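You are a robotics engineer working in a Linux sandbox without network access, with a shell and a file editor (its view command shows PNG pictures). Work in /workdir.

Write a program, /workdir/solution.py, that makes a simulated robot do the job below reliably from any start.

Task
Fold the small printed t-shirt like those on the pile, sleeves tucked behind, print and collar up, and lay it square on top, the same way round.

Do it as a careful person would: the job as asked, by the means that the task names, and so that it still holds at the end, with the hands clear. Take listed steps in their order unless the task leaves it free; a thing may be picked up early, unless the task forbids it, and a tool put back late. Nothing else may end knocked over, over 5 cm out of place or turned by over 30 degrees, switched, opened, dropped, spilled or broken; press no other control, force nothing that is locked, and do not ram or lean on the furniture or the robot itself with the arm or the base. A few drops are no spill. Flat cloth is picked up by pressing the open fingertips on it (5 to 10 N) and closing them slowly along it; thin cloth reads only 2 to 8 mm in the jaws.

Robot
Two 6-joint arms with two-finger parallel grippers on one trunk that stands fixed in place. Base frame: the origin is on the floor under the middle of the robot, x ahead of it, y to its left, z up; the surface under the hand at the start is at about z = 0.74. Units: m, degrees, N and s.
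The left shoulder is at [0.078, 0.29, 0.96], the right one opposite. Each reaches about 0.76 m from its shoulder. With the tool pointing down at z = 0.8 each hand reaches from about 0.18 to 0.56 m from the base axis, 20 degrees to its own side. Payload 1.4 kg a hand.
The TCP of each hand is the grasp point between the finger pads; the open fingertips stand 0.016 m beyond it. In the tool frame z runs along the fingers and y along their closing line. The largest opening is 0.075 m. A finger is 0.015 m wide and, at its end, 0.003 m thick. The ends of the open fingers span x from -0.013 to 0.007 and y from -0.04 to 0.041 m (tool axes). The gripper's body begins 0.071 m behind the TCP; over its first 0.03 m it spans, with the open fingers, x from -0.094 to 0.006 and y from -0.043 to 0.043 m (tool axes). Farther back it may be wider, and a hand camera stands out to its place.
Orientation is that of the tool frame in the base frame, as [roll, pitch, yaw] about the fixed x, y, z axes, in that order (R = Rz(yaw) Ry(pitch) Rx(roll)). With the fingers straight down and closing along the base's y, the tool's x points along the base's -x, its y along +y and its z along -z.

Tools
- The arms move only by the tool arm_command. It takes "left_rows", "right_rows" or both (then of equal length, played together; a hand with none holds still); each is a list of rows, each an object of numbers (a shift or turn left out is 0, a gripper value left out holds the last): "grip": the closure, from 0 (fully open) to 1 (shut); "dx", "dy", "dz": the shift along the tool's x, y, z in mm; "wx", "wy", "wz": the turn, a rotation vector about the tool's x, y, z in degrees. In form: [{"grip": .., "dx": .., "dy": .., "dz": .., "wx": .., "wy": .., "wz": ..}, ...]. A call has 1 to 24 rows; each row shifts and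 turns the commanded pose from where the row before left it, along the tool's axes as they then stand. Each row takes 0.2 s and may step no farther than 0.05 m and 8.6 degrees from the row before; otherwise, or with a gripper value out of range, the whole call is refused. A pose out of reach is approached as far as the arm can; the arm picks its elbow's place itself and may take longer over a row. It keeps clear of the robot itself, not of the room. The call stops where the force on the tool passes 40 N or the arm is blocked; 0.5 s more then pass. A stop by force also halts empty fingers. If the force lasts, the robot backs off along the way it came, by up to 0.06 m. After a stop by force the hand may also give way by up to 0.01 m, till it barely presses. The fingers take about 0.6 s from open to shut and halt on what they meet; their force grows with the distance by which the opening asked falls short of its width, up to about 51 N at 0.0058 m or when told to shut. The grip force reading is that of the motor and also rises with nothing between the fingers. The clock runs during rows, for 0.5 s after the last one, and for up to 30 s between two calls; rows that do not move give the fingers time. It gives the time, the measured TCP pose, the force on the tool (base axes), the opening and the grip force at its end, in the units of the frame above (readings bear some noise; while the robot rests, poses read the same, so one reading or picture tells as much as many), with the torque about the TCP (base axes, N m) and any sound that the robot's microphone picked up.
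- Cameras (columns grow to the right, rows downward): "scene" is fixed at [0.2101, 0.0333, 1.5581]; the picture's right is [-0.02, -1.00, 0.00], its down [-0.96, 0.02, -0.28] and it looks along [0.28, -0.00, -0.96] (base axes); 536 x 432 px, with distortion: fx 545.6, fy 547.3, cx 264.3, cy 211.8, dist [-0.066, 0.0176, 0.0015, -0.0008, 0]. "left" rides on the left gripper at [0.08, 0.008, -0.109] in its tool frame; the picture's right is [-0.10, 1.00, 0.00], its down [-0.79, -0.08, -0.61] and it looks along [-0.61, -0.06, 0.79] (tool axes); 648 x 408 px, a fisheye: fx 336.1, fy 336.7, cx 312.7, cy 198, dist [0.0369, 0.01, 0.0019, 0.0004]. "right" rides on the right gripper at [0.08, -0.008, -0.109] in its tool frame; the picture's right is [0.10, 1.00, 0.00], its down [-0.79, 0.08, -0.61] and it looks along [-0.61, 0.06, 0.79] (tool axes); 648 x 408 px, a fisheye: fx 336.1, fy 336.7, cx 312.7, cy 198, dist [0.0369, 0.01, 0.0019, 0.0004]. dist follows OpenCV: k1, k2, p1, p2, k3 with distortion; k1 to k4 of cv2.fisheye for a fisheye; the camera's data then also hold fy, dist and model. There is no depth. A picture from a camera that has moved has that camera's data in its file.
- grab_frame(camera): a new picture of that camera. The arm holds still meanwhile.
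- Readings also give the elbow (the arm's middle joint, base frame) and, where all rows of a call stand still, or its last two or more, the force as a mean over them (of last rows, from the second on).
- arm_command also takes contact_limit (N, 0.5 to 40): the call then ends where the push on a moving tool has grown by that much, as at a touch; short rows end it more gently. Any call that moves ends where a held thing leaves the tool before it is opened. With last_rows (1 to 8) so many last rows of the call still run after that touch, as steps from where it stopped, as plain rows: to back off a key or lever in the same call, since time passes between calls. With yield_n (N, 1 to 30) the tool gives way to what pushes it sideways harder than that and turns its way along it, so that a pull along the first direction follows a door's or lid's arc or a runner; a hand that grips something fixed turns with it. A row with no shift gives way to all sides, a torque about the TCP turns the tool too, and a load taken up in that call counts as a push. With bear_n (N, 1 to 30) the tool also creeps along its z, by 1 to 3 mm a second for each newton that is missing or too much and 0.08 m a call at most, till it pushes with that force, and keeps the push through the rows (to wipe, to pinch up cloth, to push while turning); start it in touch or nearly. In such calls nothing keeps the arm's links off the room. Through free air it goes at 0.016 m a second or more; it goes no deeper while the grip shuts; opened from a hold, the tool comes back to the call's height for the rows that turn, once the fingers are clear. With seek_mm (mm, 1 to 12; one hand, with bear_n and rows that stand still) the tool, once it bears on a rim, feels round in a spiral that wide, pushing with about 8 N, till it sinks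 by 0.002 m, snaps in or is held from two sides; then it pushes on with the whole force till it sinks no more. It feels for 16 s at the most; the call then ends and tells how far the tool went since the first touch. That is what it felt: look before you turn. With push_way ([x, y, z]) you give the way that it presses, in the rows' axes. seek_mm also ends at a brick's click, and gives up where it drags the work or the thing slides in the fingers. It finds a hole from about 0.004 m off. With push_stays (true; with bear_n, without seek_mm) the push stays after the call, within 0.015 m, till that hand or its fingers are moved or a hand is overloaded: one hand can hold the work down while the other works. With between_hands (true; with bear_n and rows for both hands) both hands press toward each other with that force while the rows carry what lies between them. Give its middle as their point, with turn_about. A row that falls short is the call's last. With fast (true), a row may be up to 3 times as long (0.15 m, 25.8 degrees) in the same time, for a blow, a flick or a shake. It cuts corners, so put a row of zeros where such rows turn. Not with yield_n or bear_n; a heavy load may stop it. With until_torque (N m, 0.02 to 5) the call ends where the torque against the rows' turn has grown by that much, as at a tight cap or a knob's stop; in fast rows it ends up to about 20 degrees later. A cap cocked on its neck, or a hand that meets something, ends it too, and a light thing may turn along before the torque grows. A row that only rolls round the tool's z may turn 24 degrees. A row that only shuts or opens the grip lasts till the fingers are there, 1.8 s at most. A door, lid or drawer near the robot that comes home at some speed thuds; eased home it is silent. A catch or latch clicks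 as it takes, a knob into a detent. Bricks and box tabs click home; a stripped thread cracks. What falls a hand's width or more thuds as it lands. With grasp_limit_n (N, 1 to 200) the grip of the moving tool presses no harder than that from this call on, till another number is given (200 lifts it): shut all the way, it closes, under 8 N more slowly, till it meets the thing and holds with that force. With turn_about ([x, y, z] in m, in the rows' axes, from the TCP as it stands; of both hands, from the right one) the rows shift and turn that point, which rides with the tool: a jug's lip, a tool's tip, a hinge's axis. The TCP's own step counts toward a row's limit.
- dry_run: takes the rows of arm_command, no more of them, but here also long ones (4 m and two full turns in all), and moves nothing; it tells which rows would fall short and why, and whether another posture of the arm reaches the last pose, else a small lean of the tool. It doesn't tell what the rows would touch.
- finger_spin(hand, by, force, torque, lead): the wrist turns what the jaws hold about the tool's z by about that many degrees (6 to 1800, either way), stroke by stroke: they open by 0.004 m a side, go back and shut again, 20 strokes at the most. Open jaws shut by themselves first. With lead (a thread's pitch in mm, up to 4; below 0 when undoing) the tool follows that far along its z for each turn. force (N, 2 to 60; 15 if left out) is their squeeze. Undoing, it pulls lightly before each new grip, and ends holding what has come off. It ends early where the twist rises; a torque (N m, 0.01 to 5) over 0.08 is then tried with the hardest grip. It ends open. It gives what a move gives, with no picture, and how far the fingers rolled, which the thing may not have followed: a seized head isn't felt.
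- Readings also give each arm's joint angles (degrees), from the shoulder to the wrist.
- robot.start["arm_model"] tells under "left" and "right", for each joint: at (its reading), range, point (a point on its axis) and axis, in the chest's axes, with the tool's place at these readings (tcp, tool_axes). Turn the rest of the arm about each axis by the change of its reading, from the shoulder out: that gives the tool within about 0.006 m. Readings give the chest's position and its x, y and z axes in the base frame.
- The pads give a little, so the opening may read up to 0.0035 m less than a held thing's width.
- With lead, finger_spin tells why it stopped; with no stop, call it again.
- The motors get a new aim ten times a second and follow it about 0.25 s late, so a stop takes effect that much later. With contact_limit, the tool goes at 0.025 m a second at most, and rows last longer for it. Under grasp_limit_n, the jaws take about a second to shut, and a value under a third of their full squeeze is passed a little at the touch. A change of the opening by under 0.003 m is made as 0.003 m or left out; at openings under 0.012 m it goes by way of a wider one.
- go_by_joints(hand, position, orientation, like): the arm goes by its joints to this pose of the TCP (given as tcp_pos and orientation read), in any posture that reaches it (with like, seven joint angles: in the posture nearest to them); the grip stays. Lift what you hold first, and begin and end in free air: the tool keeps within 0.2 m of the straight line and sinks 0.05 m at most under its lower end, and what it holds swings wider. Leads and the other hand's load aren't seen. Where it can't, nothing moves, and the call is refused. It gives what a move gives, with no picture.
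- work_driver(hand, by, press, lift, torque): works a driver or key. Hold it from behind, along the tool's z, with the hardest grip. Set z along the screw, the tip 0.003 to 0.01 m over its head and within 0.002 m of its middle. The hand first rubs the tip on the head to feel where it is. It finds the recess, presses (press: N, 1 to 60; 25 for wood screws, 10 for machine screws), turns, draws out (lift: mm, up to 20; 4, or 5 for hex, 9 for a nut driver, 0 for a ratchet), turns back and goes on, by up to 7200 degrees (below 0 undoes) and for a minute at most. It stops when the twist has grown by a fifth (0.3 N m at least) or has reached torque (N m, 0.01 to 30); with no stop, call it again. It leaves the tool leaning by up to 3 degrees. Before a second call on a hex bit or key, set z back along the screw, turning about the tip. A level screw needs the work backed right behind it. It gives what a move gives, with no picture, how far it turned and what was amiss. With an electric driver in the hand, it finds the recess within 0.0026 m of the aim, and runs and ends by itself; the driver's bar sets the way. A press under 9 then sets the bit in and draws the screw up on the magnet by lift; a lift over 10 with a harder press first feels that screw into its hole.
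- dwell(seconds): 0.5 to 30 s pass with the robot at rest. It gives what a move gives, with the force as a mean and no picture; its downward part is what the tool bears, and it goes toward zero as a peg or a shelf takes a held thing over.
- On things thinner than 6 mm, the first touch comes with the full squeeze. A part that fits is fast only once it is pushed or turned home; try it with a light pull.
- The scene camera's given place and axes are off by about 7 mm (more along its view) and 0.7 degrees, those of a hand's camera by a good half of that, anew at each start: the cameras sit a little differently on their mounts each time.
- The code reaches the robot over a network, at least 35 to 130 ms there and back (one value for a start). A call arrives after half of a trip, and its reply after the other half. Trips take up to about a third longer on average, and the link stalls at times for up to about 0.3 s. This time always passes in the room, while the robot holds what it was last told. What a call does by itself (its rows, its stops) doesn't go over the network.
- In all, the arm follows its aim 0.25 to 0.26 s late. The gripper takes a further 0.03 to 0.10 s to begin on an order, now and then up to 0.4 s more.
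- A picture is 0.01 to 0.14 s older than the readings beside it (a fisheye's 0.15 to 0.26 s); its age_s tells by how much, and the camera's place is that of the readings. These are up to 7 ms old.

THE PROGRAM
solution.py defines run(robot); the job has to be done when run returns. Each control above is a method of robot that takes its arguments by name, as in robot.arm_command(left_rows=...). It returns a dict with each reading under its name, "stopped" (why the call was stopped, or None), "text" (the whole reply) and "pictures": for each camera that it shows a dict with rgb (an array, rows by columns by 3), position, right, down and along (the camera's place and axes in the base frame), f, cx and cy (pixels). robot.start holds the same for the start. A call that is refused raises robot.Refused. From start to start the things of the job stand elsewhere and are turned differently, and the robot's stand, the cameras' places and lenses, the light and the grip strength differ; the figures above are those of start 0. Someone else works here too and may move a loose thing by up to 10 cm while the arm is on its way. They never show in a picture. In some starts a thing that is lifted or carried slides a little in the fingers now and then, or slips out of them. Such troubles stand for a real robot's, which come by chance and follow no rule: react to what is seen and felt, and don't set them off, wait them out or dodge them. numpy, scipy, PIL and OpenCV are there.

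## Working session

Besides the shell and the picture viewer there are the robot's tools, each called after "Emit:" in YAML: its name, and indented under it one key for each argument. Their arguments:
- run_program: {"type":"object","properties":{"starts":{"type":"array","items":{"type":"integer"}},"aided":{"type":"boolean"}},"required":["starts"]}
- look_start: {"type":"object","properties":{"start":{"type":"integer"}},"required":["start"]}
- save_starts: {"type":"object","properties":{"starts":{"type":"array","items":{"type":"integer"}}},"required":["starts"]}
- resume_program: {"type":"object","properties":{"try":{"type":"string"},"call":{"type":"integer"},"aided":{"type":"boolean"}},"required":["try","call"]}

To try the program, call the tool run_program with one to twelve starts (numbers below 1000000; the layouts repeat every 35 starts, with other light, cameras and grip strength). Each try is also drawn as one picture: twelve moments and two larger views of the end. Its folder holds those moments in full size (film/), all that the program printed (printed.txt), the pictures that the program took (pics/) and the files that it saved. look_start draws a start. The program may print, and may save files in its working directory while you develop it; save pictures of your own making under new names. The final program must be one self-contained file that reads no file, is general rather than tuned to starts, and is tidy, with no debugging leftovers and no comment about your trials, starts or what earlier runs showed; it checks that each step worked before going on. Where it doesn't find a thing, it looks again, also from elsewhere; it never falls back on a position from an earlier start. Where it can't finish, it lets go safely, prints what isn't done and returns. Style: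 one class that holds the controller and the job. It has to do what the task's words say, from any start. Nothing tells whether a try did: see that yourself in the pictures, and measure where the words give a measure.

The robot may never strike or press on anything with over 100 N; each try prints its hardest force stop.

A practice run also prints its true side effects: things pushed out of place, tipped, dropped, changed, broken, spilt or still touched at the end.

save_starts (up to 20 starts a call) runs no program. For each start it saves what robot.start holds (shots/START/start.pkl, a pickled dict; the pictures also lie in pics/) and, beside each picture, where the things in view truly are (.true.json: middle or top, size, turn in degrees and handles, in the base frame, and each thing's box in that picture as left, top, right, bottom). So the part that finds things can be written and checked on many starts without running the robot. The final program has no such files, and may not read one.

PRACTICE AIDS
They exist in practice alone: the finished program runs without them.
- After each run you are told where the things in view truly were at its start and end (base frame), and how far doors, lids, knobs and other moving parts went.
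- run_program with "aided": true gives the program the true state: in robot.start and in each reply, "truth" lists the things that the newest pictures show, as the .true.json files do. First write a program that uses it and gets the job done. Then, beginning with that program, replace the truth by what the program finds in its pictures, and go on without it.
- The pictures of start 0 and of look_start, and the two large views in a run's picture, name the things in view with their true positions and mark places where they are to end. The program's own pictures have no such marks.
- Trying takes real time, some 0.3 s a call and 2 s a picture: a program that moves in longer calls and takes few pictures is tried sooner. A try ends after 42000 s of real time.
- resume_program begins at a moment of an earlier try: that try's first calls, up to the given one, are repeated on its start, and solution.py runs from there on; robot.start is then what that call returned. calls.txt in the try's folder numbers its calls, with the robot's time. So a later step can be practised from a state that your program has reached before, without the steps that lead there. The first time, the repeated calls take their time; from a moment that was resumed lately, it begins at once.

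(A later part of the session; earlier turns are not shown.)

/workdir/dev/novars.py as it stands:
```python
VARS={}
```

View /workdir/runs/034_start580/film.png

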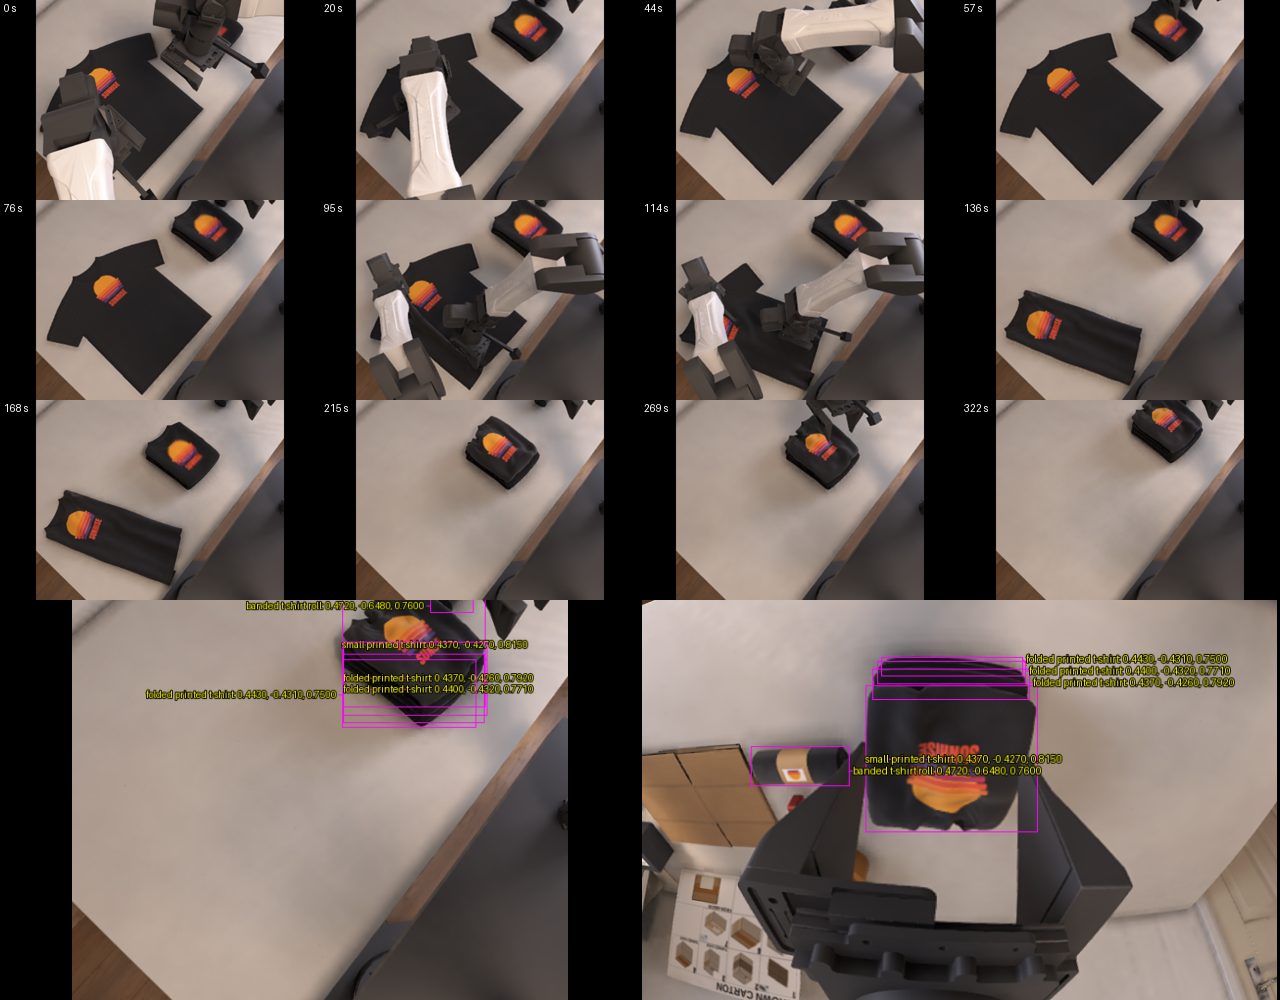

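```bash
cd /workdir && cat > dev/raw.py <<'EOF'
import sys,glob,cv2,numpy as np
rows=[]
for a in sys.argv[1:]:
    d=glob.glob(f'/workdir/runs/{a}')[0]
    fs=sorted(f for f in glob.glob(d+'/pics/*_right.png'))[-3:]
    ims=[]
    for f in fs:
        im=cv2.imread(f)[20:380,130:520]
        im=(255*(im/255.)**0.5).astype('u1')
        im=cv2.resize(im,None,fx=1.25,fy=1.25,interpolation=cv2.INTER_CUBIC)
        cv2.putText(im,a[-3:],(5,20),0,0.7,(0,160,0),2); ims.append(im)
    rows.append(np.hstack(ims))
cv2.imwrite('/workdir/dev/raw_sheet.png',np.vstack(rows))
EOF
python3 dev/raw.py 034_start579 034_start580 034_start592
```

```text
(no output)
```

View /workdir/dev/raw_sheet.png

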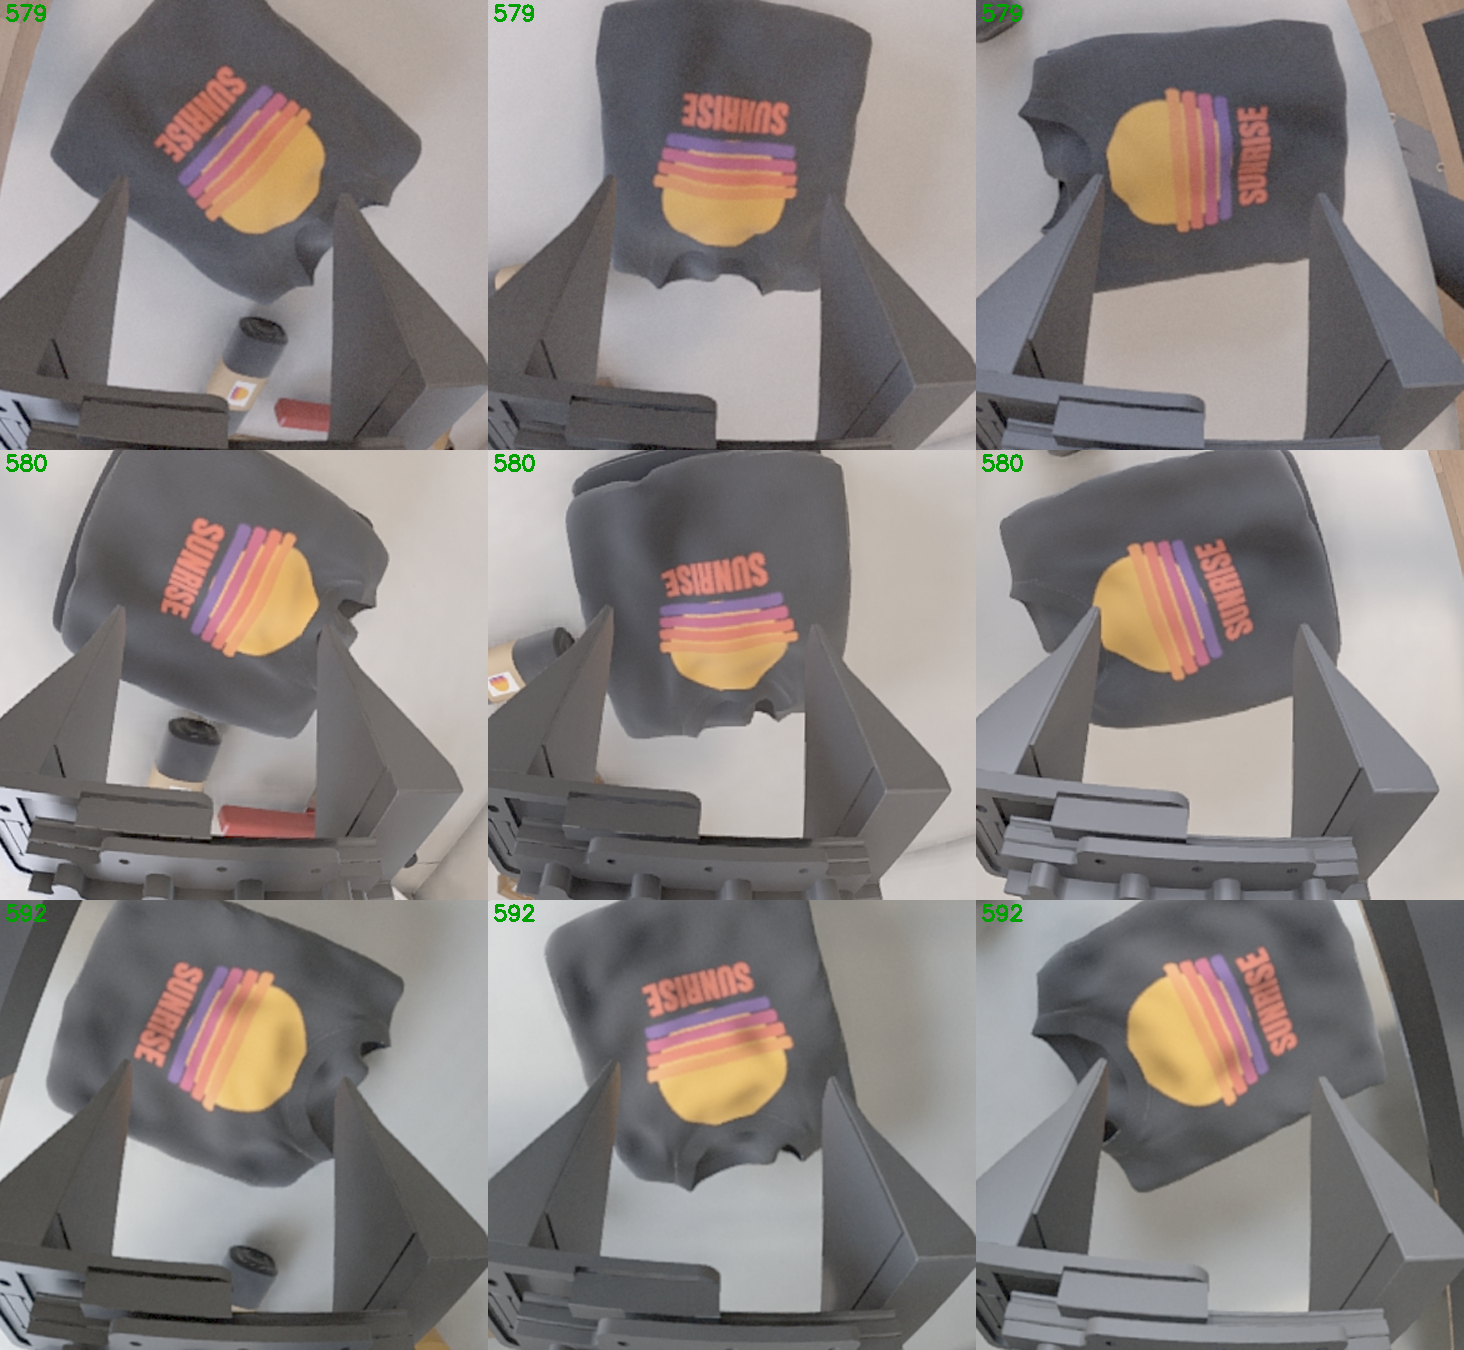

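```bash
cd /workdir && wc -l src/*.py && ls dev && cat dev/build.sh && sed -n 1,330p solution.py
```

```text
  262 src/a_head.py
  193 src/b_arms.py
  146 src/c_eyes.py
  425 src/d_job.py
    4 src/z_run.py
 1030 total
base.py
build.sh
cal0.py
cal1.py
cal2.py
cal3.py
cal4.py
cal5.py
cal6.py
coll.pkl
coll.py
coll2.py
devsub.py
ed.py
ends.txt
ev.py
fake.py
fake_more.py
fin.py
fin2.py
fric.py
geo.py
kin.py
lay.py
m_a.png
m_b.png
m_c.png
mkres.py
mont.py
mont2.py
multi.py
novars.py
off.py
p1.py
p10.py
p2.py
p3.py
p4.py
p5.py
p6.py
p7.py
p8.py
p9.py
piles.py
r1.py
r2.py
raw.py
raw_sheet.png
rb.sh
reg.npy
res_head.py
s1.png
s2.png
sheet.png
sheet.py
states.py
steps.py
stiff.py
summ.py
t1.py
t10.py
t11.py
t12.py
t13.py
t14.py
t15.py
t16.py
t17.py
t18.py
t19.py
t2.py
t20.py
t21.py
t22.py
t23.py
t24.py
t25.py
t26.py
t27.py
t3.py
t4.py
t5.py
t6.py
t7.py
t8.py
t9.py
t_right_a.png
t_right_b.png
t_right_c.png
t_scene_a.png
t_scene_b.png
t_scene_c.png
tops.py
tr.py
tr2.py
v1.py
v2.py
v3.py
v4.py
v5.py
v6.py
v7.py
vw.py
#!/bin/bash
# build.sh [variants file]: dev build; build.sh final: the program alone
cd /workdir
if [ "$1" = final ]; then cat src/*.py > solution.py; else cat src/[a-y]*.py dev/devsub.py ${1:-dev/novars.py} > solution.py; fi
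"""Folds the small printed t-shirt and lays it on the pile of folded ones.

The shirt stays print up throughout. Both hands pinch it on a fold line, lift it and lay it down
again so that what hangs on the other side ends underneath: first one side, then the other, and
last the lower half, on the pile. There it is stroked straight and patted flat. A pile that both
hands can't reach is slid nearer for this and then back to its place.

The soft arms' errors are first measured with the hands' cameras against the flat shirt's outline.

A frame is (x, y, heading in degrees) on the table. In it, u runs toward the collar and v to the left.
"""
import contextlib
import functools
import itertools
import re

import cv2
import numpy as np
from scipy import ndimage
from scipy.spatial.transform import Rotation

SIDE, OTHER = {'left': 1, 'right': -1}, {'left': 'right', 'right': 'left'}
TABLE, TABLE_EDGE = 0.742, 0.19
UP = np.array([0.0, 0.0, 1.0])

# The arm: joints in use, margins to their ends, friction and play (rad), stiffness (N m / rad).
JOINTS = [0, 1, 3, 4, 5, 6]
MARGIN = np.radians([[5, 5], [8, 8], [21, 6], [9, 9], [6, 6], [6, 6]])
FRICTION = np.radians([0.3, 1.0, 1.0, 1.9, 1.0, 1.3])
PLAY = np.radians([0, 0, 0, 0.35, 0.35, 0.35])
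STIFFNESS = np.array([80, 80, 80, 12, 12, 12.0])
EASY_ELBOW = np.radians(38)
# How a reply tells of a row that fell short: the hand, the row and the distance.
SHORTFALL = re.compile(r'(left|right) hand out of reach.*?row (\d+).*?short by ([\d.]+) m')

# The hand: its largest opening and, in tool axes, its fingertips, camera, line of sight and body's corners.
OPEN = 0.075
TIP = np.array([-0.003, 0, 0.016])
LENS, SIGHT = np.array([0.08, 0, -0.109]), np.array([-0.47, 0, 0.883])
BODY = np.array([(x, side * y, z) for side in (1, -1) for x, y, z in
                 [(0.1, 0.02, -0.12), (0, 0.06, -0.055), (-0.095, 0.058, -0.06), (0, 0.04, -0.14)]])

# The left half of the flat shirt, from the middle of its hem, and of a folded one, from its centre.
FLAT_HALF = [(0, 0), (0, 0.1665), (0.26, 0.168), (0.249, 0.2045), (0.337, 0.2595), (0.346, 0.2523),
             (0.385, 0.193), (0.406, 0.153), (0.436, 0.0745), (0.441, 0.064), (0.45, 0.054),
             (0.442, 0.041), (0.4345, 0.015), (0.4345, 0)]
FOLDED_HALF = [(-0.113, 0), (-0.11, 0.075), (-0.1, 0.084), (0.08, 0.091), (0.087, 0.087), (0.099, 0.063),
               (0.109, 0.052), (0.1, 0.036), (0.096, 0.012), (0.096, 0)]
HALF_WIDTH, PRINT_U, NECK_U = 0.1665, 0.33, 0.4345
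FOLDED_LENGTH, FOLDED_WIDTH, FOLDED_THICKNESS = 0.229, 0.189, 0.021

# How far from the middle the side toward the pile and the other one are folded under at the chest (u),
# how much less for each metre toward the collar, and how high the first and the second side are lifted.
FOLD_LINES, CHEST_U, TAPER, LIFTS = (0.087, 0.075), 0.26, 0.025, (0.19, 0.155)
# Where on these lines the hem and the shoulder are pinched (u), and where the hem is best worked on (x).
HEM_U, SHOULDER_U, HEM_X = 0.022, 0.4, 0.235
# The length from the last fold to the neck, how far from the middle that fold is pinched,
# and the least opening of jaws that hold the tucked side as well.
UPPER_LENGTH, FOLD_PINCH, ALL_LAYERS = 0.228, 0.049, 0.004
FOLD_U = NECK_U - UPPER_LENGTH
# The tilts of the hand next to the pile and of the other one at that pinch, and their roll inward after it;
# how much roll a long reach may add, and how much is taken off for each degree beyond that.
FOLD_TILTS, FOLD_ROLLS, SPARE_ROLL, EASING = (22, 40), (23, 30), 6, 1.3
# How far above the pile's top the folded shirt is pressed, and how hard to stroke it and to pat it down.
TOP_LEVEL, STROKE_FORCE, PAT_FORCE = 0.014, 2.5, 4
# Where the collar's middle lies in the frame of the print on a folded shirt, and how far off centre it may be left.
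COLLAR, COLLAR_LEEWAY = (0.06, 0.007), 0.012
# How far from its base an arm can press on the table, and how far it can carry.
PINCH_REACH, CARRY_REACH = 0.645, 0.745
# Where (x) a far pile is brought, and how slanted a push from its side may be.
PILE_X, SLANT = 0.425, 0.5

# The points (x, y) of a view from above, and the brightness that the table is given in it.
CELL = 0.002
GRID = np.dstack(np.meshgrid(np.arange(0.1, 0.9, CELL), np.arange(-0.75, 0.75, CELL), indexing='ij'))
GREY = 150

# The estimated errors, as parts of one vector. A hand's are those of its joints (6), of the arm's
# place (3) and of its camera's mount (6). THING is the frame and height of what is looked at.
SCENE, THING, JITTER = slice(0, 6), slice(6, 10), slice(10, 16)
ERRORS = {'left': slice(16, 31), 'right': slice(31, 46)}


class Trouble(Exception):
    """A step didn't work."""


class Blocked(Trouble):
    """An arm couldn't follow its rows."""


def title(step):
    return step.__name__.replace('_', ' ')


def spin(vector):
    return cv2.Rodrigues(np.asarray(vector, float))[0]


def unspin(matrix):
    return cv2.Rodrigues(matrix)[0].ravel()


def way(heading):
    return np.array([np.cos(np.radians(heading)), np.sin(np.radians(heading))])


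def heading_of(vector):
    return np.degrees(np.arctan2(vector[1], vector[0]))


def place(frame, u, v=0.0):
    """Base x and y of the frame's points (u, v)."""
    return frame[:2] + np.multiply.outer(u, way(frame[2])) + np.multiply.outer(v, way(frame[2] + 90))


def local(frame, points):
    """The (u, v) of points in the frame."""
    return (points[..., :2] - frame[:2]) @ np.array([way(frame[2]), way(frame[2] + 90)]).T


def shifted(frame, u, v=0.0, turn=0.0):
    return np.r_[place(frame, u, v), frame[2] + turn]


def hand_for(point):
    """The hand on that point's side."""
    return 'left' if point[1] > 0 else 'right'


def leaned(axes, heading, degrees):
    """Tool axes with the fingertips swung from straight down toward that heading."""
    return spin(np.r_[way(heading - 90), 0] * np.radians(degrees)) @ axes


def tool(yaw, tilt=0.0):
    """Tool axes for jaws that close across the heading yaw, with the fingers tilted along it."""
    return leaned(spin(UP * np.radians(yaw)) @ np.diag([-1.0, 1, -1]), yaw, tilt)


def whole(half):
    """The closed outline of which the left half is given."""
    return np.vstack([half, np.multiply(half[-2::-1], [1, -1])])


def edge_points(half, spacing=0.006):
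    """Points along an outline and their outward normals."""
    corners, points, normals = whole(half), [], []
    for start, end in zip(corners[:-1], corners[1:]):
        along = end - start
        count = int(np.linalg.norm(along) / spacing)
        points += [start + (k + 0.5) / count * along for k in range(count)]
        normals += [np.array([-along[1], along[0]]) / np.linalg.norm(along)] * count
    return np.array(points), np.array(normals)


def project(picture, points):
    """Pixels of points in the base frame; far outside the picture where the lens doesn't see them."""
    x, y, z = ((points - picture['position']) @ picture[axis] for axis in ('right', 'down', 'along'))
    k = picture['dist']
    if picture['model'] == 'fisheye':
        radius = np.maximum(np.hypot(x, y), 1e-9)
        angle = np.arctan2(radius, z)
        gain = angle * np.polyval([k[3], k[2], k[1], k[0], 1], angle ** 2) / radius
        column, row, seen = x * gain, y * gain, angle < 1.35
    else:
        a, b = x / np.maximum(z, 1e-3), y / np.maximum(z, 1e-3)
        square = a * a + b * b
        gain = np.polyval([k[4], k[1], k[0], 1], square)
        column = a * gain + 2 * k[2] * a * b + k[3] * (square + 2 * a * a)
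        row = b * gain + k[2] * (square + 2 * b * b) + 2 * k[3] * a * b
        seen = square < 1
    pixels = np.stack([picture['f'] * column + picture['cx'], picture['fy'] * row + picture['cy']], -1)
    return np.where(seen[..., None], pixels, -1000.0)


def sample(picture, pixels):
    """The picture's colours at these pixels; NaN outside it and on a hand camera's own open fingers."""
    columns, rows = pixels[..., 0].astype('f4'), pixels[..., 1].astype('f4')
    colours = cv2.remap(picture['smooth'], columns, rows, cv2.INTER_LINEAR, borderValue=[np.nan] * 3)
    if picture['model'] == 'fisheye':
        aside, below = np.abs(columns - picture['cx']), rows - picture['cy']
        colours[(below > 85) | (aside > 58) & (below > np.maximum(1.15 * aside - 185, -55))] = np.nan
    return colours


def top_view(picture, height):
    """The picture's colours at the points of the grid, taken to lie at that height."""
    return sample(picture, project(picture, np.dstack([GRID, np.full(GRID.shape[:2], height)])))


def filled(view, more):
    """The view from above with its gaps filled from another one."""
    return np.where(np.isnan(view), more, view)


def find_edges(picture, points, normals, reach):
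    """Looks across each point's edge, within reach pixels, for a step from dark to light.

    Gives which were found, the direction looked in, and the edge's place along that direction.
    """
    pixels = project(picture, points)
    along = project(picture, points + 0.002 * np.cross(UP, normals)) - pixels
    across = along[:, ::-1] * [-1, 1] / np.maximum(np.linalg.norm(along, axis=1, keepdims=True), 1e-9)
    offsets = np.arange(-reach - 3, reach + 4.0)
    light = sample(picture, pixels[:, None] + offsets[:, None] * across[:, None]).max(-1)
    steps = np.nan_to_num((light[:, 4:-2] - light[:, 2:-4]) * (light[:, 6:] + 8 > 1.45 * (light[:, :-6] + 8)))
    steps *= 1 - 0.5 * (offsets[3:-3] / reach) ** 2
    best = np.clip(steps.argmax(1), 1, 2 * reach - 1)
    before, peak, after = (steps[np.arange(len(best)), best + k] for k in (-1, 0, 1))
    found = (np.minimum(before, after) > 0) & (peak >= np.maximum(before, after))
    offset = best - reach + 0.5 * (before - after) / np.minimum(before - 2 * peak + after, -1e-6)
    return found & np.isfinite(light[:, reach + 3]), across, (pixels * across).sum(1) + offset


def find_prints(view):
    """The coloured prints on dark cloth that a view from above shows.

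    Gives for each its frame (the yellow end is the collar's) and the cloth's brightness.
    """
    def square(side):
        return np.ones((2 * int(side / CELL / 2) + 1,) * 2, 'u1')

    view = np.nan_to_num(view)
    light = view.max(-1)
    colour = light - view.min(-1)
    vivid = (colour > 0.5 * light) & (colour > 45)
    labels, _ = ndimage.label(cv2.morphologyEx(vivid.astype('u1'), cv2.MORPH_CLOSE, square(0.02)))
    areas, prints = np.bincount(labels.ravel()) * CELL ** 2, []
    for label in np.flatnonzero((areas > 0.002) & (areas < 0.016)):
        blob = labels == label
        inner, outer = (cv2.dilate(blob.astype('u1'), square(side)) for side in (0.02, 0.045))
        rim = (outer > inner) & (light > 0)
        if rim.any() and np.percentile(light[rim], 75) < 0.5 * np.percentile(light[blob], 75):
            warm, yellow = (np.average(GRID[blob], 0, np.maximum(view[blob, k] - view[blob, 2], 1e-3)) for k in (0, 1))
            prints.append((np.r_[warm, heading_of(yellow - warm)], np.median(light[rim])))
    return prints


def nearest_print(view, point):
    """The one of these prints that is nearest to the point, or None if none is near it."""
    prints = [(np.linalg.norm(mark[:2] - point[:2]), mark, level) for mark, level in find_prints(view)]
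    distance, mark, level = min(prints, key=lambda found: found[0], default=(np.inf, None, None))
    return (mark, level) if distance < 0.14 else None


def dark_cloth(view, core, allowed):
    """The allowed cells of an evened view that the dark cloth covers which lies in the core cells."""
    light = view.max(-1)
    seen = light[core & np.isfinite(light)]
    level = np.percentile(seen, 15) if len(seen) else GREY
    labels, _ = ndimage.label(ndimage.binary_opening((light < 0.65 * level + 0.3 * GREY) & allowed, iterations=2))
    if level > GREY / 2 or not labels[core].any():
        return np.zeros_like(core)
    return labels == np.bincount(labels[core & (labels > 0)]).argmax()


def beyond_edges(frame, points):
    """How far points lie outside a folded shirt with this frame."""
    return (np.abs(local(frame, points)) - [FOLDED_LENGTH / 2, FOLDED_WIDTH / 2]).max(-1)


class ShirtFolder:
    """The controller of the two arms, what their cameras measure, and the job."""

    def __init__(self, robot):
        self.robot, self.reading = robot, robot.start
        self.arms = {hand: self.arm_from(robot.start['arm_model'][hand]) for hand in SIDE}
        self.errors, self.doubt = np.zeros(46), np.zeros((46, 46))
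        self.doubt[SCENE, SCENE] = np.diag([0.007, 0.007, 0.012, 0.012, 0.012, 0.012]) ** 2
        for hand in SIDE:
            spread = np.diag(np.r_[np.radians([0.3, 0.2, 0.25, 2.8, 1.6, 2.2]), [0.004] * 3, [0.003] * 3, [0.005] * 3])
            # The fingertips are nearly where they read in the posture of the start.
            spread[6:9, 3:6] = -self.chain(hand, self.joints(hand))[2][:3, 3:] @ spread[3:6, 3:6]
            self.doubt[ERRORS[hand], ERRORS[hand]] = spread @ spread.T
        # The shirt's frame and the hand that takes its shoulders; the pile's frame, its top and where it belongs.
        self.shirt, self.far, self.pile, self.top, self.home = None, None, None, None, None
        # Where the hands have pinched the cloth, and the cells of the grid that the scene camera isn't trusted for.
        self.spots, self.blind = {}, np.zeros(GRID.shape[:2], bool)
        self.commanded, self.goal, self.posture, self.pressing = {}, {}, {}, {}
        self.slack = {hand: np.zeros(6) for hand in SIDE}
        self.start_from_reading(SIDE)

    # ---- The arms ----

    def arm_from(self, model):
        chest = np.array(self.reading['chest position'])
        limits = np.radians(np.array(model['range'])[JOINTS])
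        axes = np.array(model['axis'])[JOINTS]
        tool_axes = spin(unspin(np.array(model['tool_axes']).T))
        return {'at': np.radians(np.array(model['at'])[JOINTS]), 'points': np.array(model['point'])[JOINTS] + chest,
                'axes': axes / np.linalg.norm(axes, axis=1, keepdims=True), 'tool': tool_axes,
                'tip': model['tcp'] + chest + tool_axes @ TIP,
                'low': limits[:, 0] + MARGIN[:, 0], 'high': limits[:, 1] - MARGIN[:, 1]}

    def joints(self, hand):
        return np.radians(np.array(self.reading[hand + '_joint angles'])[JOINTS])

    def chain(self, hand, joints):
        """The fingertips' place, the tool's axes and their Jacobian, as the motors would read them."""
        arm = self.arms[hand]
        turn, shift, points, axes = np.eye(3), np.zeros(3), [], []
        for axis, point, angle in zip(arm['axes'], arm['points'], joints - arm['at']):
            points.append(turn @ point + shift)
            axes.append(turn @ axis)
            step = spin(axis * angle)
            turn, shift = turn @ step, shift + turn @ (point - step @ point)
        tip = turn @ arm['tip'] + shift
        return tip, turn @ arm['tool'], np.hstack([np.cross(axes, tip - points), axes]).T

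    def true_chain(self, hand, joints, errors=None):
        """The same as they truly are, by the estimated errors."""
        errors = (self.errors if errors is None else errors)[ERRORS[hand]]
        tip, axes, jacobian = self.chain(hand, joints + errors[:6])
        return tip + errors[6:9], axes, jacobian

    def distance(self, hand, point):
        """How far a point lies from the axis of that arm's base."""
        return np.linalg.norm(point[:2] - self.arms[hand]['points'][0, :2])

    def obstacles(self, point):
        """How deep a point lies in the table, the pile, the robot's stand and an arm's base, and the ways out."""
        yield TABLE + 0.026 - point[2], UP
        if self.pile is not None:
            yield min(self.top + 0.026 - point[2], 0.02 - beyond_edges(self.pile, point)), UP
        depths = np.array([0.185 - point[0], 0.46 - abs(point[1]), 0.882 - point[2]])
        face = depths.argmin()
        yield depths[face], np.eye(3)[face] * (np.sign(point[1]) if face == 1 else 1)
        out = np.array([point[0] - 0.055, point[1] - 0.3 * np.sign(point[1]), 0])
        if point[2] < 1.05:
```

```bash
cd /workdir && sed -n 330,602p solution.py
```

```text
        if point[2] < 1.05:
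            yield 0.085 - np.linalg.norm(out), out / np.linalg.norm(out)

    def solve(self, hand, tip, axes, joints):
        """Joint angles that put the fingertips there. The tool's axes give way to reach and obstacles."""
        low, high = self.arms[hand]['low'], self.arms[hand]['high']
        weights = np.array([1, 1, 1, 0.02, 0.02, 0.02])
        joints = np.clip(joints, low, high)
        for _ in range(60):
            now, now_axes, jacobian = self.true_chain(hand, joints)
            misses = list(weights * np.r_[tip - now, unspin(axes @ now_axes.T)])
            slopes = list(jacobian * weights[:, None])
            if joints[2] < EASY_ELBOW:
                misses.append(0.02 * (EASY_ELBOW - joints[2]))
                slopes.append(0.02 * np.eye(6)[2])
            for lever in (BODY - TIP) @ now_axes.T:
                for depth, out in self.obstacles(now + lever):
                    if depth > 0:
                        misses.append(0.3 * depth)
                        slopes.append(0.3 * np.r_[out, np.cross(lever, out)] @ jacobian)
            misses, slopes = np.array(misses), np.array(slopes)
            free, step = np.ones(6, bool), np.zeros(6)
            while free.any():
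                part = slopes[:, free]
                step[free] = np.linalg.solve(part.T @ part + 1e-4 * np.eye(free.sum()),
                                             part.T @ (misses - slopes[:, ~free] @ step[~free]))
                beyond = free & ((joints + step < low) | (joints + step > high))
                if not beyond.any():
                    break
                step[beyond] = (np.clip(joints + step, low, high) - joints)[beyond]
                free &= ~beyond
            size = np.abs(step).max()
            joints = np.clip(joints + step * min(1, 0.25 / max(size, 1e-9)), low, high)
            if size < 4e-4:
                break
        return joints

    def forced_turn(self, hand, tip, axes):
        """The turn from these tool axes to the nearest that the hand can have with its fingertips there."""
        return unspin(self.true_chain(hand, self.solve(hand, tip, axes, self.posture[hand]))[1] @ axes.T)

    def start_from_reading(self, hands):
        """Takes the measured poses as the commanded ones, as the robot does after a stop."""
        for hand in hands:
            axes = Rotation.from_euler('xyz', self.reading[hand + '_orientation'], degrees=True).as_matrix()
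            self.commanded[hand] = (np.array(self.reading[hand + '_tcp_pos']), axes)
            self.posture[hand], self.pressing[hand] = self.joints(hand), 0.0
            self.goal[hand] = self.true_chain(hand, self.posture[hand])[:2]

    def aim(self, hand, tip, axes, press):
        """The TCP pose to command so that the soft joints come to rest there, pressing down so hard."""
        joints = self.solve(hand, tip, axes, self.posture[hand])
        lever = self.true_chain(hand, joints)[2][2]
        give = -lever / STIFFNESS * min(press, 0.042 / (lever ** 2 / STIFFNESS).sum())
        moved = joints - self.posture[hand] + (give if press > self.pressing[hand] else 0)
        self.slack[hand] = np.clip(self.slack[hand] + moved / np.radians(0.8), -1, 1)
        self.posture[hand], self.pressing[hand] = joints, press
        tip, axes, _ = self.chain(hand, joints + (FRICTION + PLAY) * self.slack[hand] + give)
        return tip - axes @ TIP, axes

    def rows_to(self, hands, point):
        """The rows that take these hands from their goals to a point of a path, each with the poses it leads to."""
        start = {hand: self.goal[hand] + (self.pressing[hand],) for hand in hands}
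        self.goal.update({hand: (np.array(point[hand][0], float), point[hand][1]) for hand in hands if hand in point})
        shift = {hand: self.goal[hand][0] - start[hand][0] for hand in hands}
        turn = {hand: unspin(start[hand][1].T @ self.goal[hand][1]) for hand in hands}
        count = int(np.ceil(max([point.get('rows', 1)]
                                + [np.linalg.norm(shift[hand]) / point.get('step', 0.045) for hand in hands]
                                + [np.linalg.norm(turn[hand]) / np.radians(7) for hand in hands]) - 1e-6))
        grip = {'grip': 1 - point['opening'] / OPEN} if 'opening' in point else {}
        for share in np.arange(1, count + 1) / count:
            steps = {}
            for hand, (tip, axes, press) in start.items():
                tcp, tcp_axes = self.aim(hand, tip + share * shift[hand], axes @ spin(share * turn[hand]),
                                         press + share * (point.get('press', 0) - press))
                steps[hand] = (tcp - self.commanded[hand][0], unspin(self.commanded[hand][1].T @ tcp_axes))
            parts = 1 + int(max(max(np.linalg.norm(move) / 0.0495, np.linalg.norm(twist) / np.radians(8.5))
                                for move, twist in steps.values()))
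            for _ in range(parts):
                row = {}
                for hand, (move, twist) in steps.items():
                    tcp, axes = self.commanded[hand]
                    self.commanded[hand] = (tcp + move / parts, axes @ spin(twist / parts))
                    values = np.r_[1000 * move @ axes, np.degrees(twist)] / parts
                    row[hand] = dict(zip(('dx', 'dy', 'dz', 'wx', 'wy', 'wz'), values.tolist()), **grip)
                yield row, dict(self.commanded)

    def send(self, rows, **options):
        """Plays rows of one or both hands."""
        try:
            self.reading = self.robot.arm_command(**{hand + '_rows': [row[hand] for row in rows] for hand in rows[0]},
                                                  **options)
            stopped = self.reading['stopped']
        except self.robot.Refused as refusal:
            stopped = str(refusal)
        if stopped:
            self.start_from_reading(SIDE)
            raise (Blocked if 'blocked' in stopped else Trouble)(stopped)

    def move(self, *path):
        """Follows a path of points {hand: (fingertips' place, tool axes)}.

        A point may also give the step (m) or least number of rows to it, the jaws' opening and a press (N).
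        Where a row falls short, the path goes on to its next point if the hands have come near this one.
        """
        hands = [hand for hand in SIDE if any(hand in point for point in path)]
        before = dict(self.commanded)
        rows = [(index, *entry) for index, point in enumerate(path) for entry in self.rows_to(hands, point)]
        for call in np.array_split(range(len(rows)), -(-len(rows) // (14 if self.spots else 24))) if rows else ():
            self.send([rows[k][1] for k in call])
            short = SHORTFALL.findall(self.reading['text'])
            if short:
                last = call[0] + int(short[0][1]) - 1
                index, _, poses = rows[last]
                self.start_from_reading(hands)
                self.commanded = poses
                for hand, _, shortfall in short:
                    tcp, axes = poses[hand]
                    back = (rows[last - 1][2] if last else before)[hand][0] - tcp
                    poses[hand] = (tcp + back * float(shortfall) / max(np.linalg.norm(back), 1e-3), axes)
                    if hand in path[index] and np.linalg.norm(self.goal[hand][0] - path[index][hand][0]) > 0.06:
                        raise Trouble(f'the {hand} hand fell short')
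                return self.move(*path[index + 1:])

    def set_jaws(self, hands, opening, **options):
        self.send([{hand: {'grip': 1 - opening / OPEN} for hand in hands}], **options)
    # ---- The cameras ----

    def look(self, camera):
        picture = dict(self.robot.grab_frame(camera=camera)['pictures'][camera], name=camera)
        picture.update({key: np.array(picture[key], float) for key in ('position', 'right', 'down', 'along')})
        picture['smooth'] = cv2.GaussianBlur(picture['rgb'].astype('f4'), (0, 0), 0.9)
        if camera in SIDE:
            picture.update(joints=self.joints(camera), play=PLAY * self.slack[camera])
        return picture

    def look_at(self, hand, target, yaw, tilt, distance):
        """A picture of the target from that hand, as near this yaw and tilt as it gets, with its camera so far off."""
        axes, back = tool(yaw, tilt), distance * SIGHT + LENS - TIP
        for _ in range(4):
            axes = spin(0.5 * self.forced_turn(hand, target - axes @ back, axes)) @ axes
        pose = {hand: (target - axes @ back, axes), 'opening': OPEN}
        self.move(pose, dict(pose, rows=2))
        return self.look(hand)

    def corrected(self, picture, errors=None):
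        """The picture with its camera's place and axes put right by the estimated errors."""
        errors = self.errors if errors is None else errors
        if picture['name'] in SIDE:
            hand, mount = picture['name'], errors[ERRORS[picture['name']]][9:]
            read_tip, read_axes, _ = self.chain(hand, picture['joints'])
            tip, axes, _ = self.true_chain(hand, picture['joints'] - picture['play'] + errors[JITTER], errors)
            position = tip + axes @ (read_axes.T @ (picture['position'] - read_tip) + mount[:3])
            turn = axes @ spin(mount[3:]) @ read_axes.T
        else:
            position, turn = picture['position'] + errors[SCENE][:3], spin(errors[SCENE][3:])
        return dict(picture, position=position, **{axis: turn @ picture[axis] for axis in ('right', 'down', 'along')})

    def expect(self, frame, height, spread):
        """Makes a new thing the one that is looked at, with the spread of its x, y, heading and height."""
        self.errors[THING] = np.r_[frame, height]
        self.doubt[THING], self.doubt[:, THING] = 0, 0
        self.doubt[THING, THING] = np.diag(spread) ** 2

    def align(self, picture, half, thick=False):
        """Refines the thing's frame and the errors by its outline in the picture; tells whether that fitted.

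        Of a thick thing only the edges count whose sides face away from the camera.
        """
        def laid(errors):
            frame, height = errors[THING][:3], errors[THING][3]
            return np.c_[place(frame, *outline.T), np.full(len(outline), height)]

        def offsets(errors):
            return ((project(self.corrected(picture, errors), laid(errors)) * across).sum(1) - edges)[found]

        outline, normals = edge_points(half)
        doubt = self.doubt.copy()
        doubt[JITTER], doubt[:, JITTER] = 0, 0
        doubt[JITTER, JITTER] = np.eye(6) * np.radians(0.25) ** 2
        prior, before = np.linalg.inv(doubt), self.errors.copy()
        before[JITTER] = 0
        errors = before.copy()
        own = np.r_[THING, JITTER, ERRORS[picture['name']]] if picture['name'] in SIDE else np.r_[THING, SCENE]
        for reach in (45, 35, 25, 15, 8, 5, 4):
            view, points = self.corrected(picture, errors), laid(errors)
            outward = np.c_[place(np.r_[0, 0, errors[THING][2]], *normals.T), np.zeros(len(points))]
            found, across, edges = find_edges(view, points, outward, reach)
            shown = np.isfinite(sample(view, project(view, points)[None])[0, :, 0])
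            if thick:
                shown &= ((points - view['position']) * outward).sum(1) > 0.05
            found &= shown
            if found.sum() < 20:
                return False
            scale, slopes = max(0.8, reach / 6), np.zeros((found.sum(), len(errors)))
            misses = offsets(errors)
            for k in own:
                slopes[:, k] = (offsets(errors + 1e-5 * np.eye(len(errors))[k]) - misses) / 1e-5
            for _ in range(3):
                weights = 1 / (1 + (misses / scale) ** 2) / (3 * scale) ** 2
                information = prior + slopes.T @ (slopes * weights[:, None])
                errors -= np.linalg.solve(information, slopes.T @ (weights * misses) + prior @ (errors - before))
                misses = offsets(errors)
        if (np.abs(misses) < 2).sum() < 0.6 * shown.sum():
            return False
        errors[JITTER] = 0
        self.errors, self.doubt = errors, np.linalg.inv(information)
        return True

    def flat_fit(self, picture):
        """How well the flat shirt's outline fits round one of the picture's prints, and in which frame."""
        outline, normals = edge_points(FLAT_HALF)
        view, best = self.corrected(picture), (0.0, None)
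        for mark, level in find_prints(top_view(view, TABLE)):
            for turn in range(-30, 31, 2):
                frame = shifted(mark + [0, 0, turn], -PRINT_U)
                rims = np.array([place(frame, *(outline + out * normals).T) for out in (-0.018, 0.018)])
                light = sample(view, project(view, np.dstack([rims, np.full(rims.shape[:2], TABLE)]))).max(-1)
                score = np.mean((light[0] < 1.5 * level) & (light[1] > 1.5 * level))
                best = max(best, (score, frame), key=lambda pair: pair[0])
        return best

    def even_view(self, picture, height, point):
        """The picture as seen from above, with the table round that point brought to an even grey."""
        view = top_view(self.corrected(picture), height)
        around = view[(np.linalg.norm(GRID - point, axis=-1) < 0.3) & np.isfinite(view[..., 0])]
        return view * GREY / np.percentile(around, 85, axis=0) if len(around) else view

    def cloth_near(self, frame):
        """The points (x, y) that the shirt covers which lies about in this frame, and how far up (u) it shows.

        What the scene camera doesn't show of its lower half, a hand looks at.
        """
        u, v = np.moveaxis(local(frame, GRID), -1, 0)
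        core = (np.abs(u - 0.2) < 0.2) & (np.abs(v) < 0.1)
        allowed = (GRID[..., 0] > TABLE_EDGE) & (beyond_edges(self.pile, GRID) > 0.015)
        view = self.even_view(self.look('scene'), TABLE + 0.006, place(frame, 0.22))
        view[self.blind] = np.nan
        rim = np.searchsorted(GRID[:, 0, 0], TABLE_EDGE + 0.02)
        for _ in range(5):
            cloth = dark_cloth(view, core, allowed)
            # What is dark along the table's edge is cloth only where it goes on over the table.
            cloth[:rim] &= cloth[rim]
            hidden = ndimage.binary_dilation(cloth, iterations=2) & np.isnan(view[..., 0]) & allowed
            missing = GRID[hidden & (u < 0.23) if cloth.any() else core]
            if len(missing) < 20:
                return GRID[cloth], u[hidden & (u > 0.23) & (np.abs(v) < 0.11)].min(initial=NECK_U)
            target = missing[np.linalg.norm(missing - missing[-1], axis=1) < 0.2].mean(0)
            hand = hand_for(target)
            bearing = heading_of(target - self.arms[hand]['points'][0, :2])
            picture = self.look_at(hand, np.r_[target + 0.05 * way(bearing), TABLE], bearing, 0, 0.34)
            view = filled(view, self.even_view(picture, TABLE + 0.006, place(frame, 0.22)))
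            self.move(self.aside(hand))
        raise Trouble("the shirt doesn't show where it was laid")

    def along_edges(self, frame, middle):
        """The shirt's frame by its hem and the line that `middle` makes of its right and left edges (v).

        Also gives its points (x, y) and its widths.
        """
        points, length = self.cloth_near(frame)
        for _ in range(2):
            u, v = local(frame, points).T
            columns = [u[np.abs(v - across) < 0.005] for across in np.arange(-0.05, 0.051, 0.01)]
            hem = np.median([column.min() for column in columns if len(column)] or [u.min()])
            stations = np.arange(hem + 0.05, min(length - 0.01, hem + 0.39), 0.02)
            rows = [v[np.abs(u - station) < 0.01] for station in stations]
            if len(rows) < 4 or not all(map(len, rows)):
                raise Trouble('the shirt is bunched up')
            slope, offset = np.polyfit(stations - hem, [middle(row.min(), row.max()) for row in rows], 1)
            frame, length = shifted(frame, hem, offset, heading_of([1, slope])), length - hem
        return frame, points, np.array([np.ptp(row) for row in rows])
```

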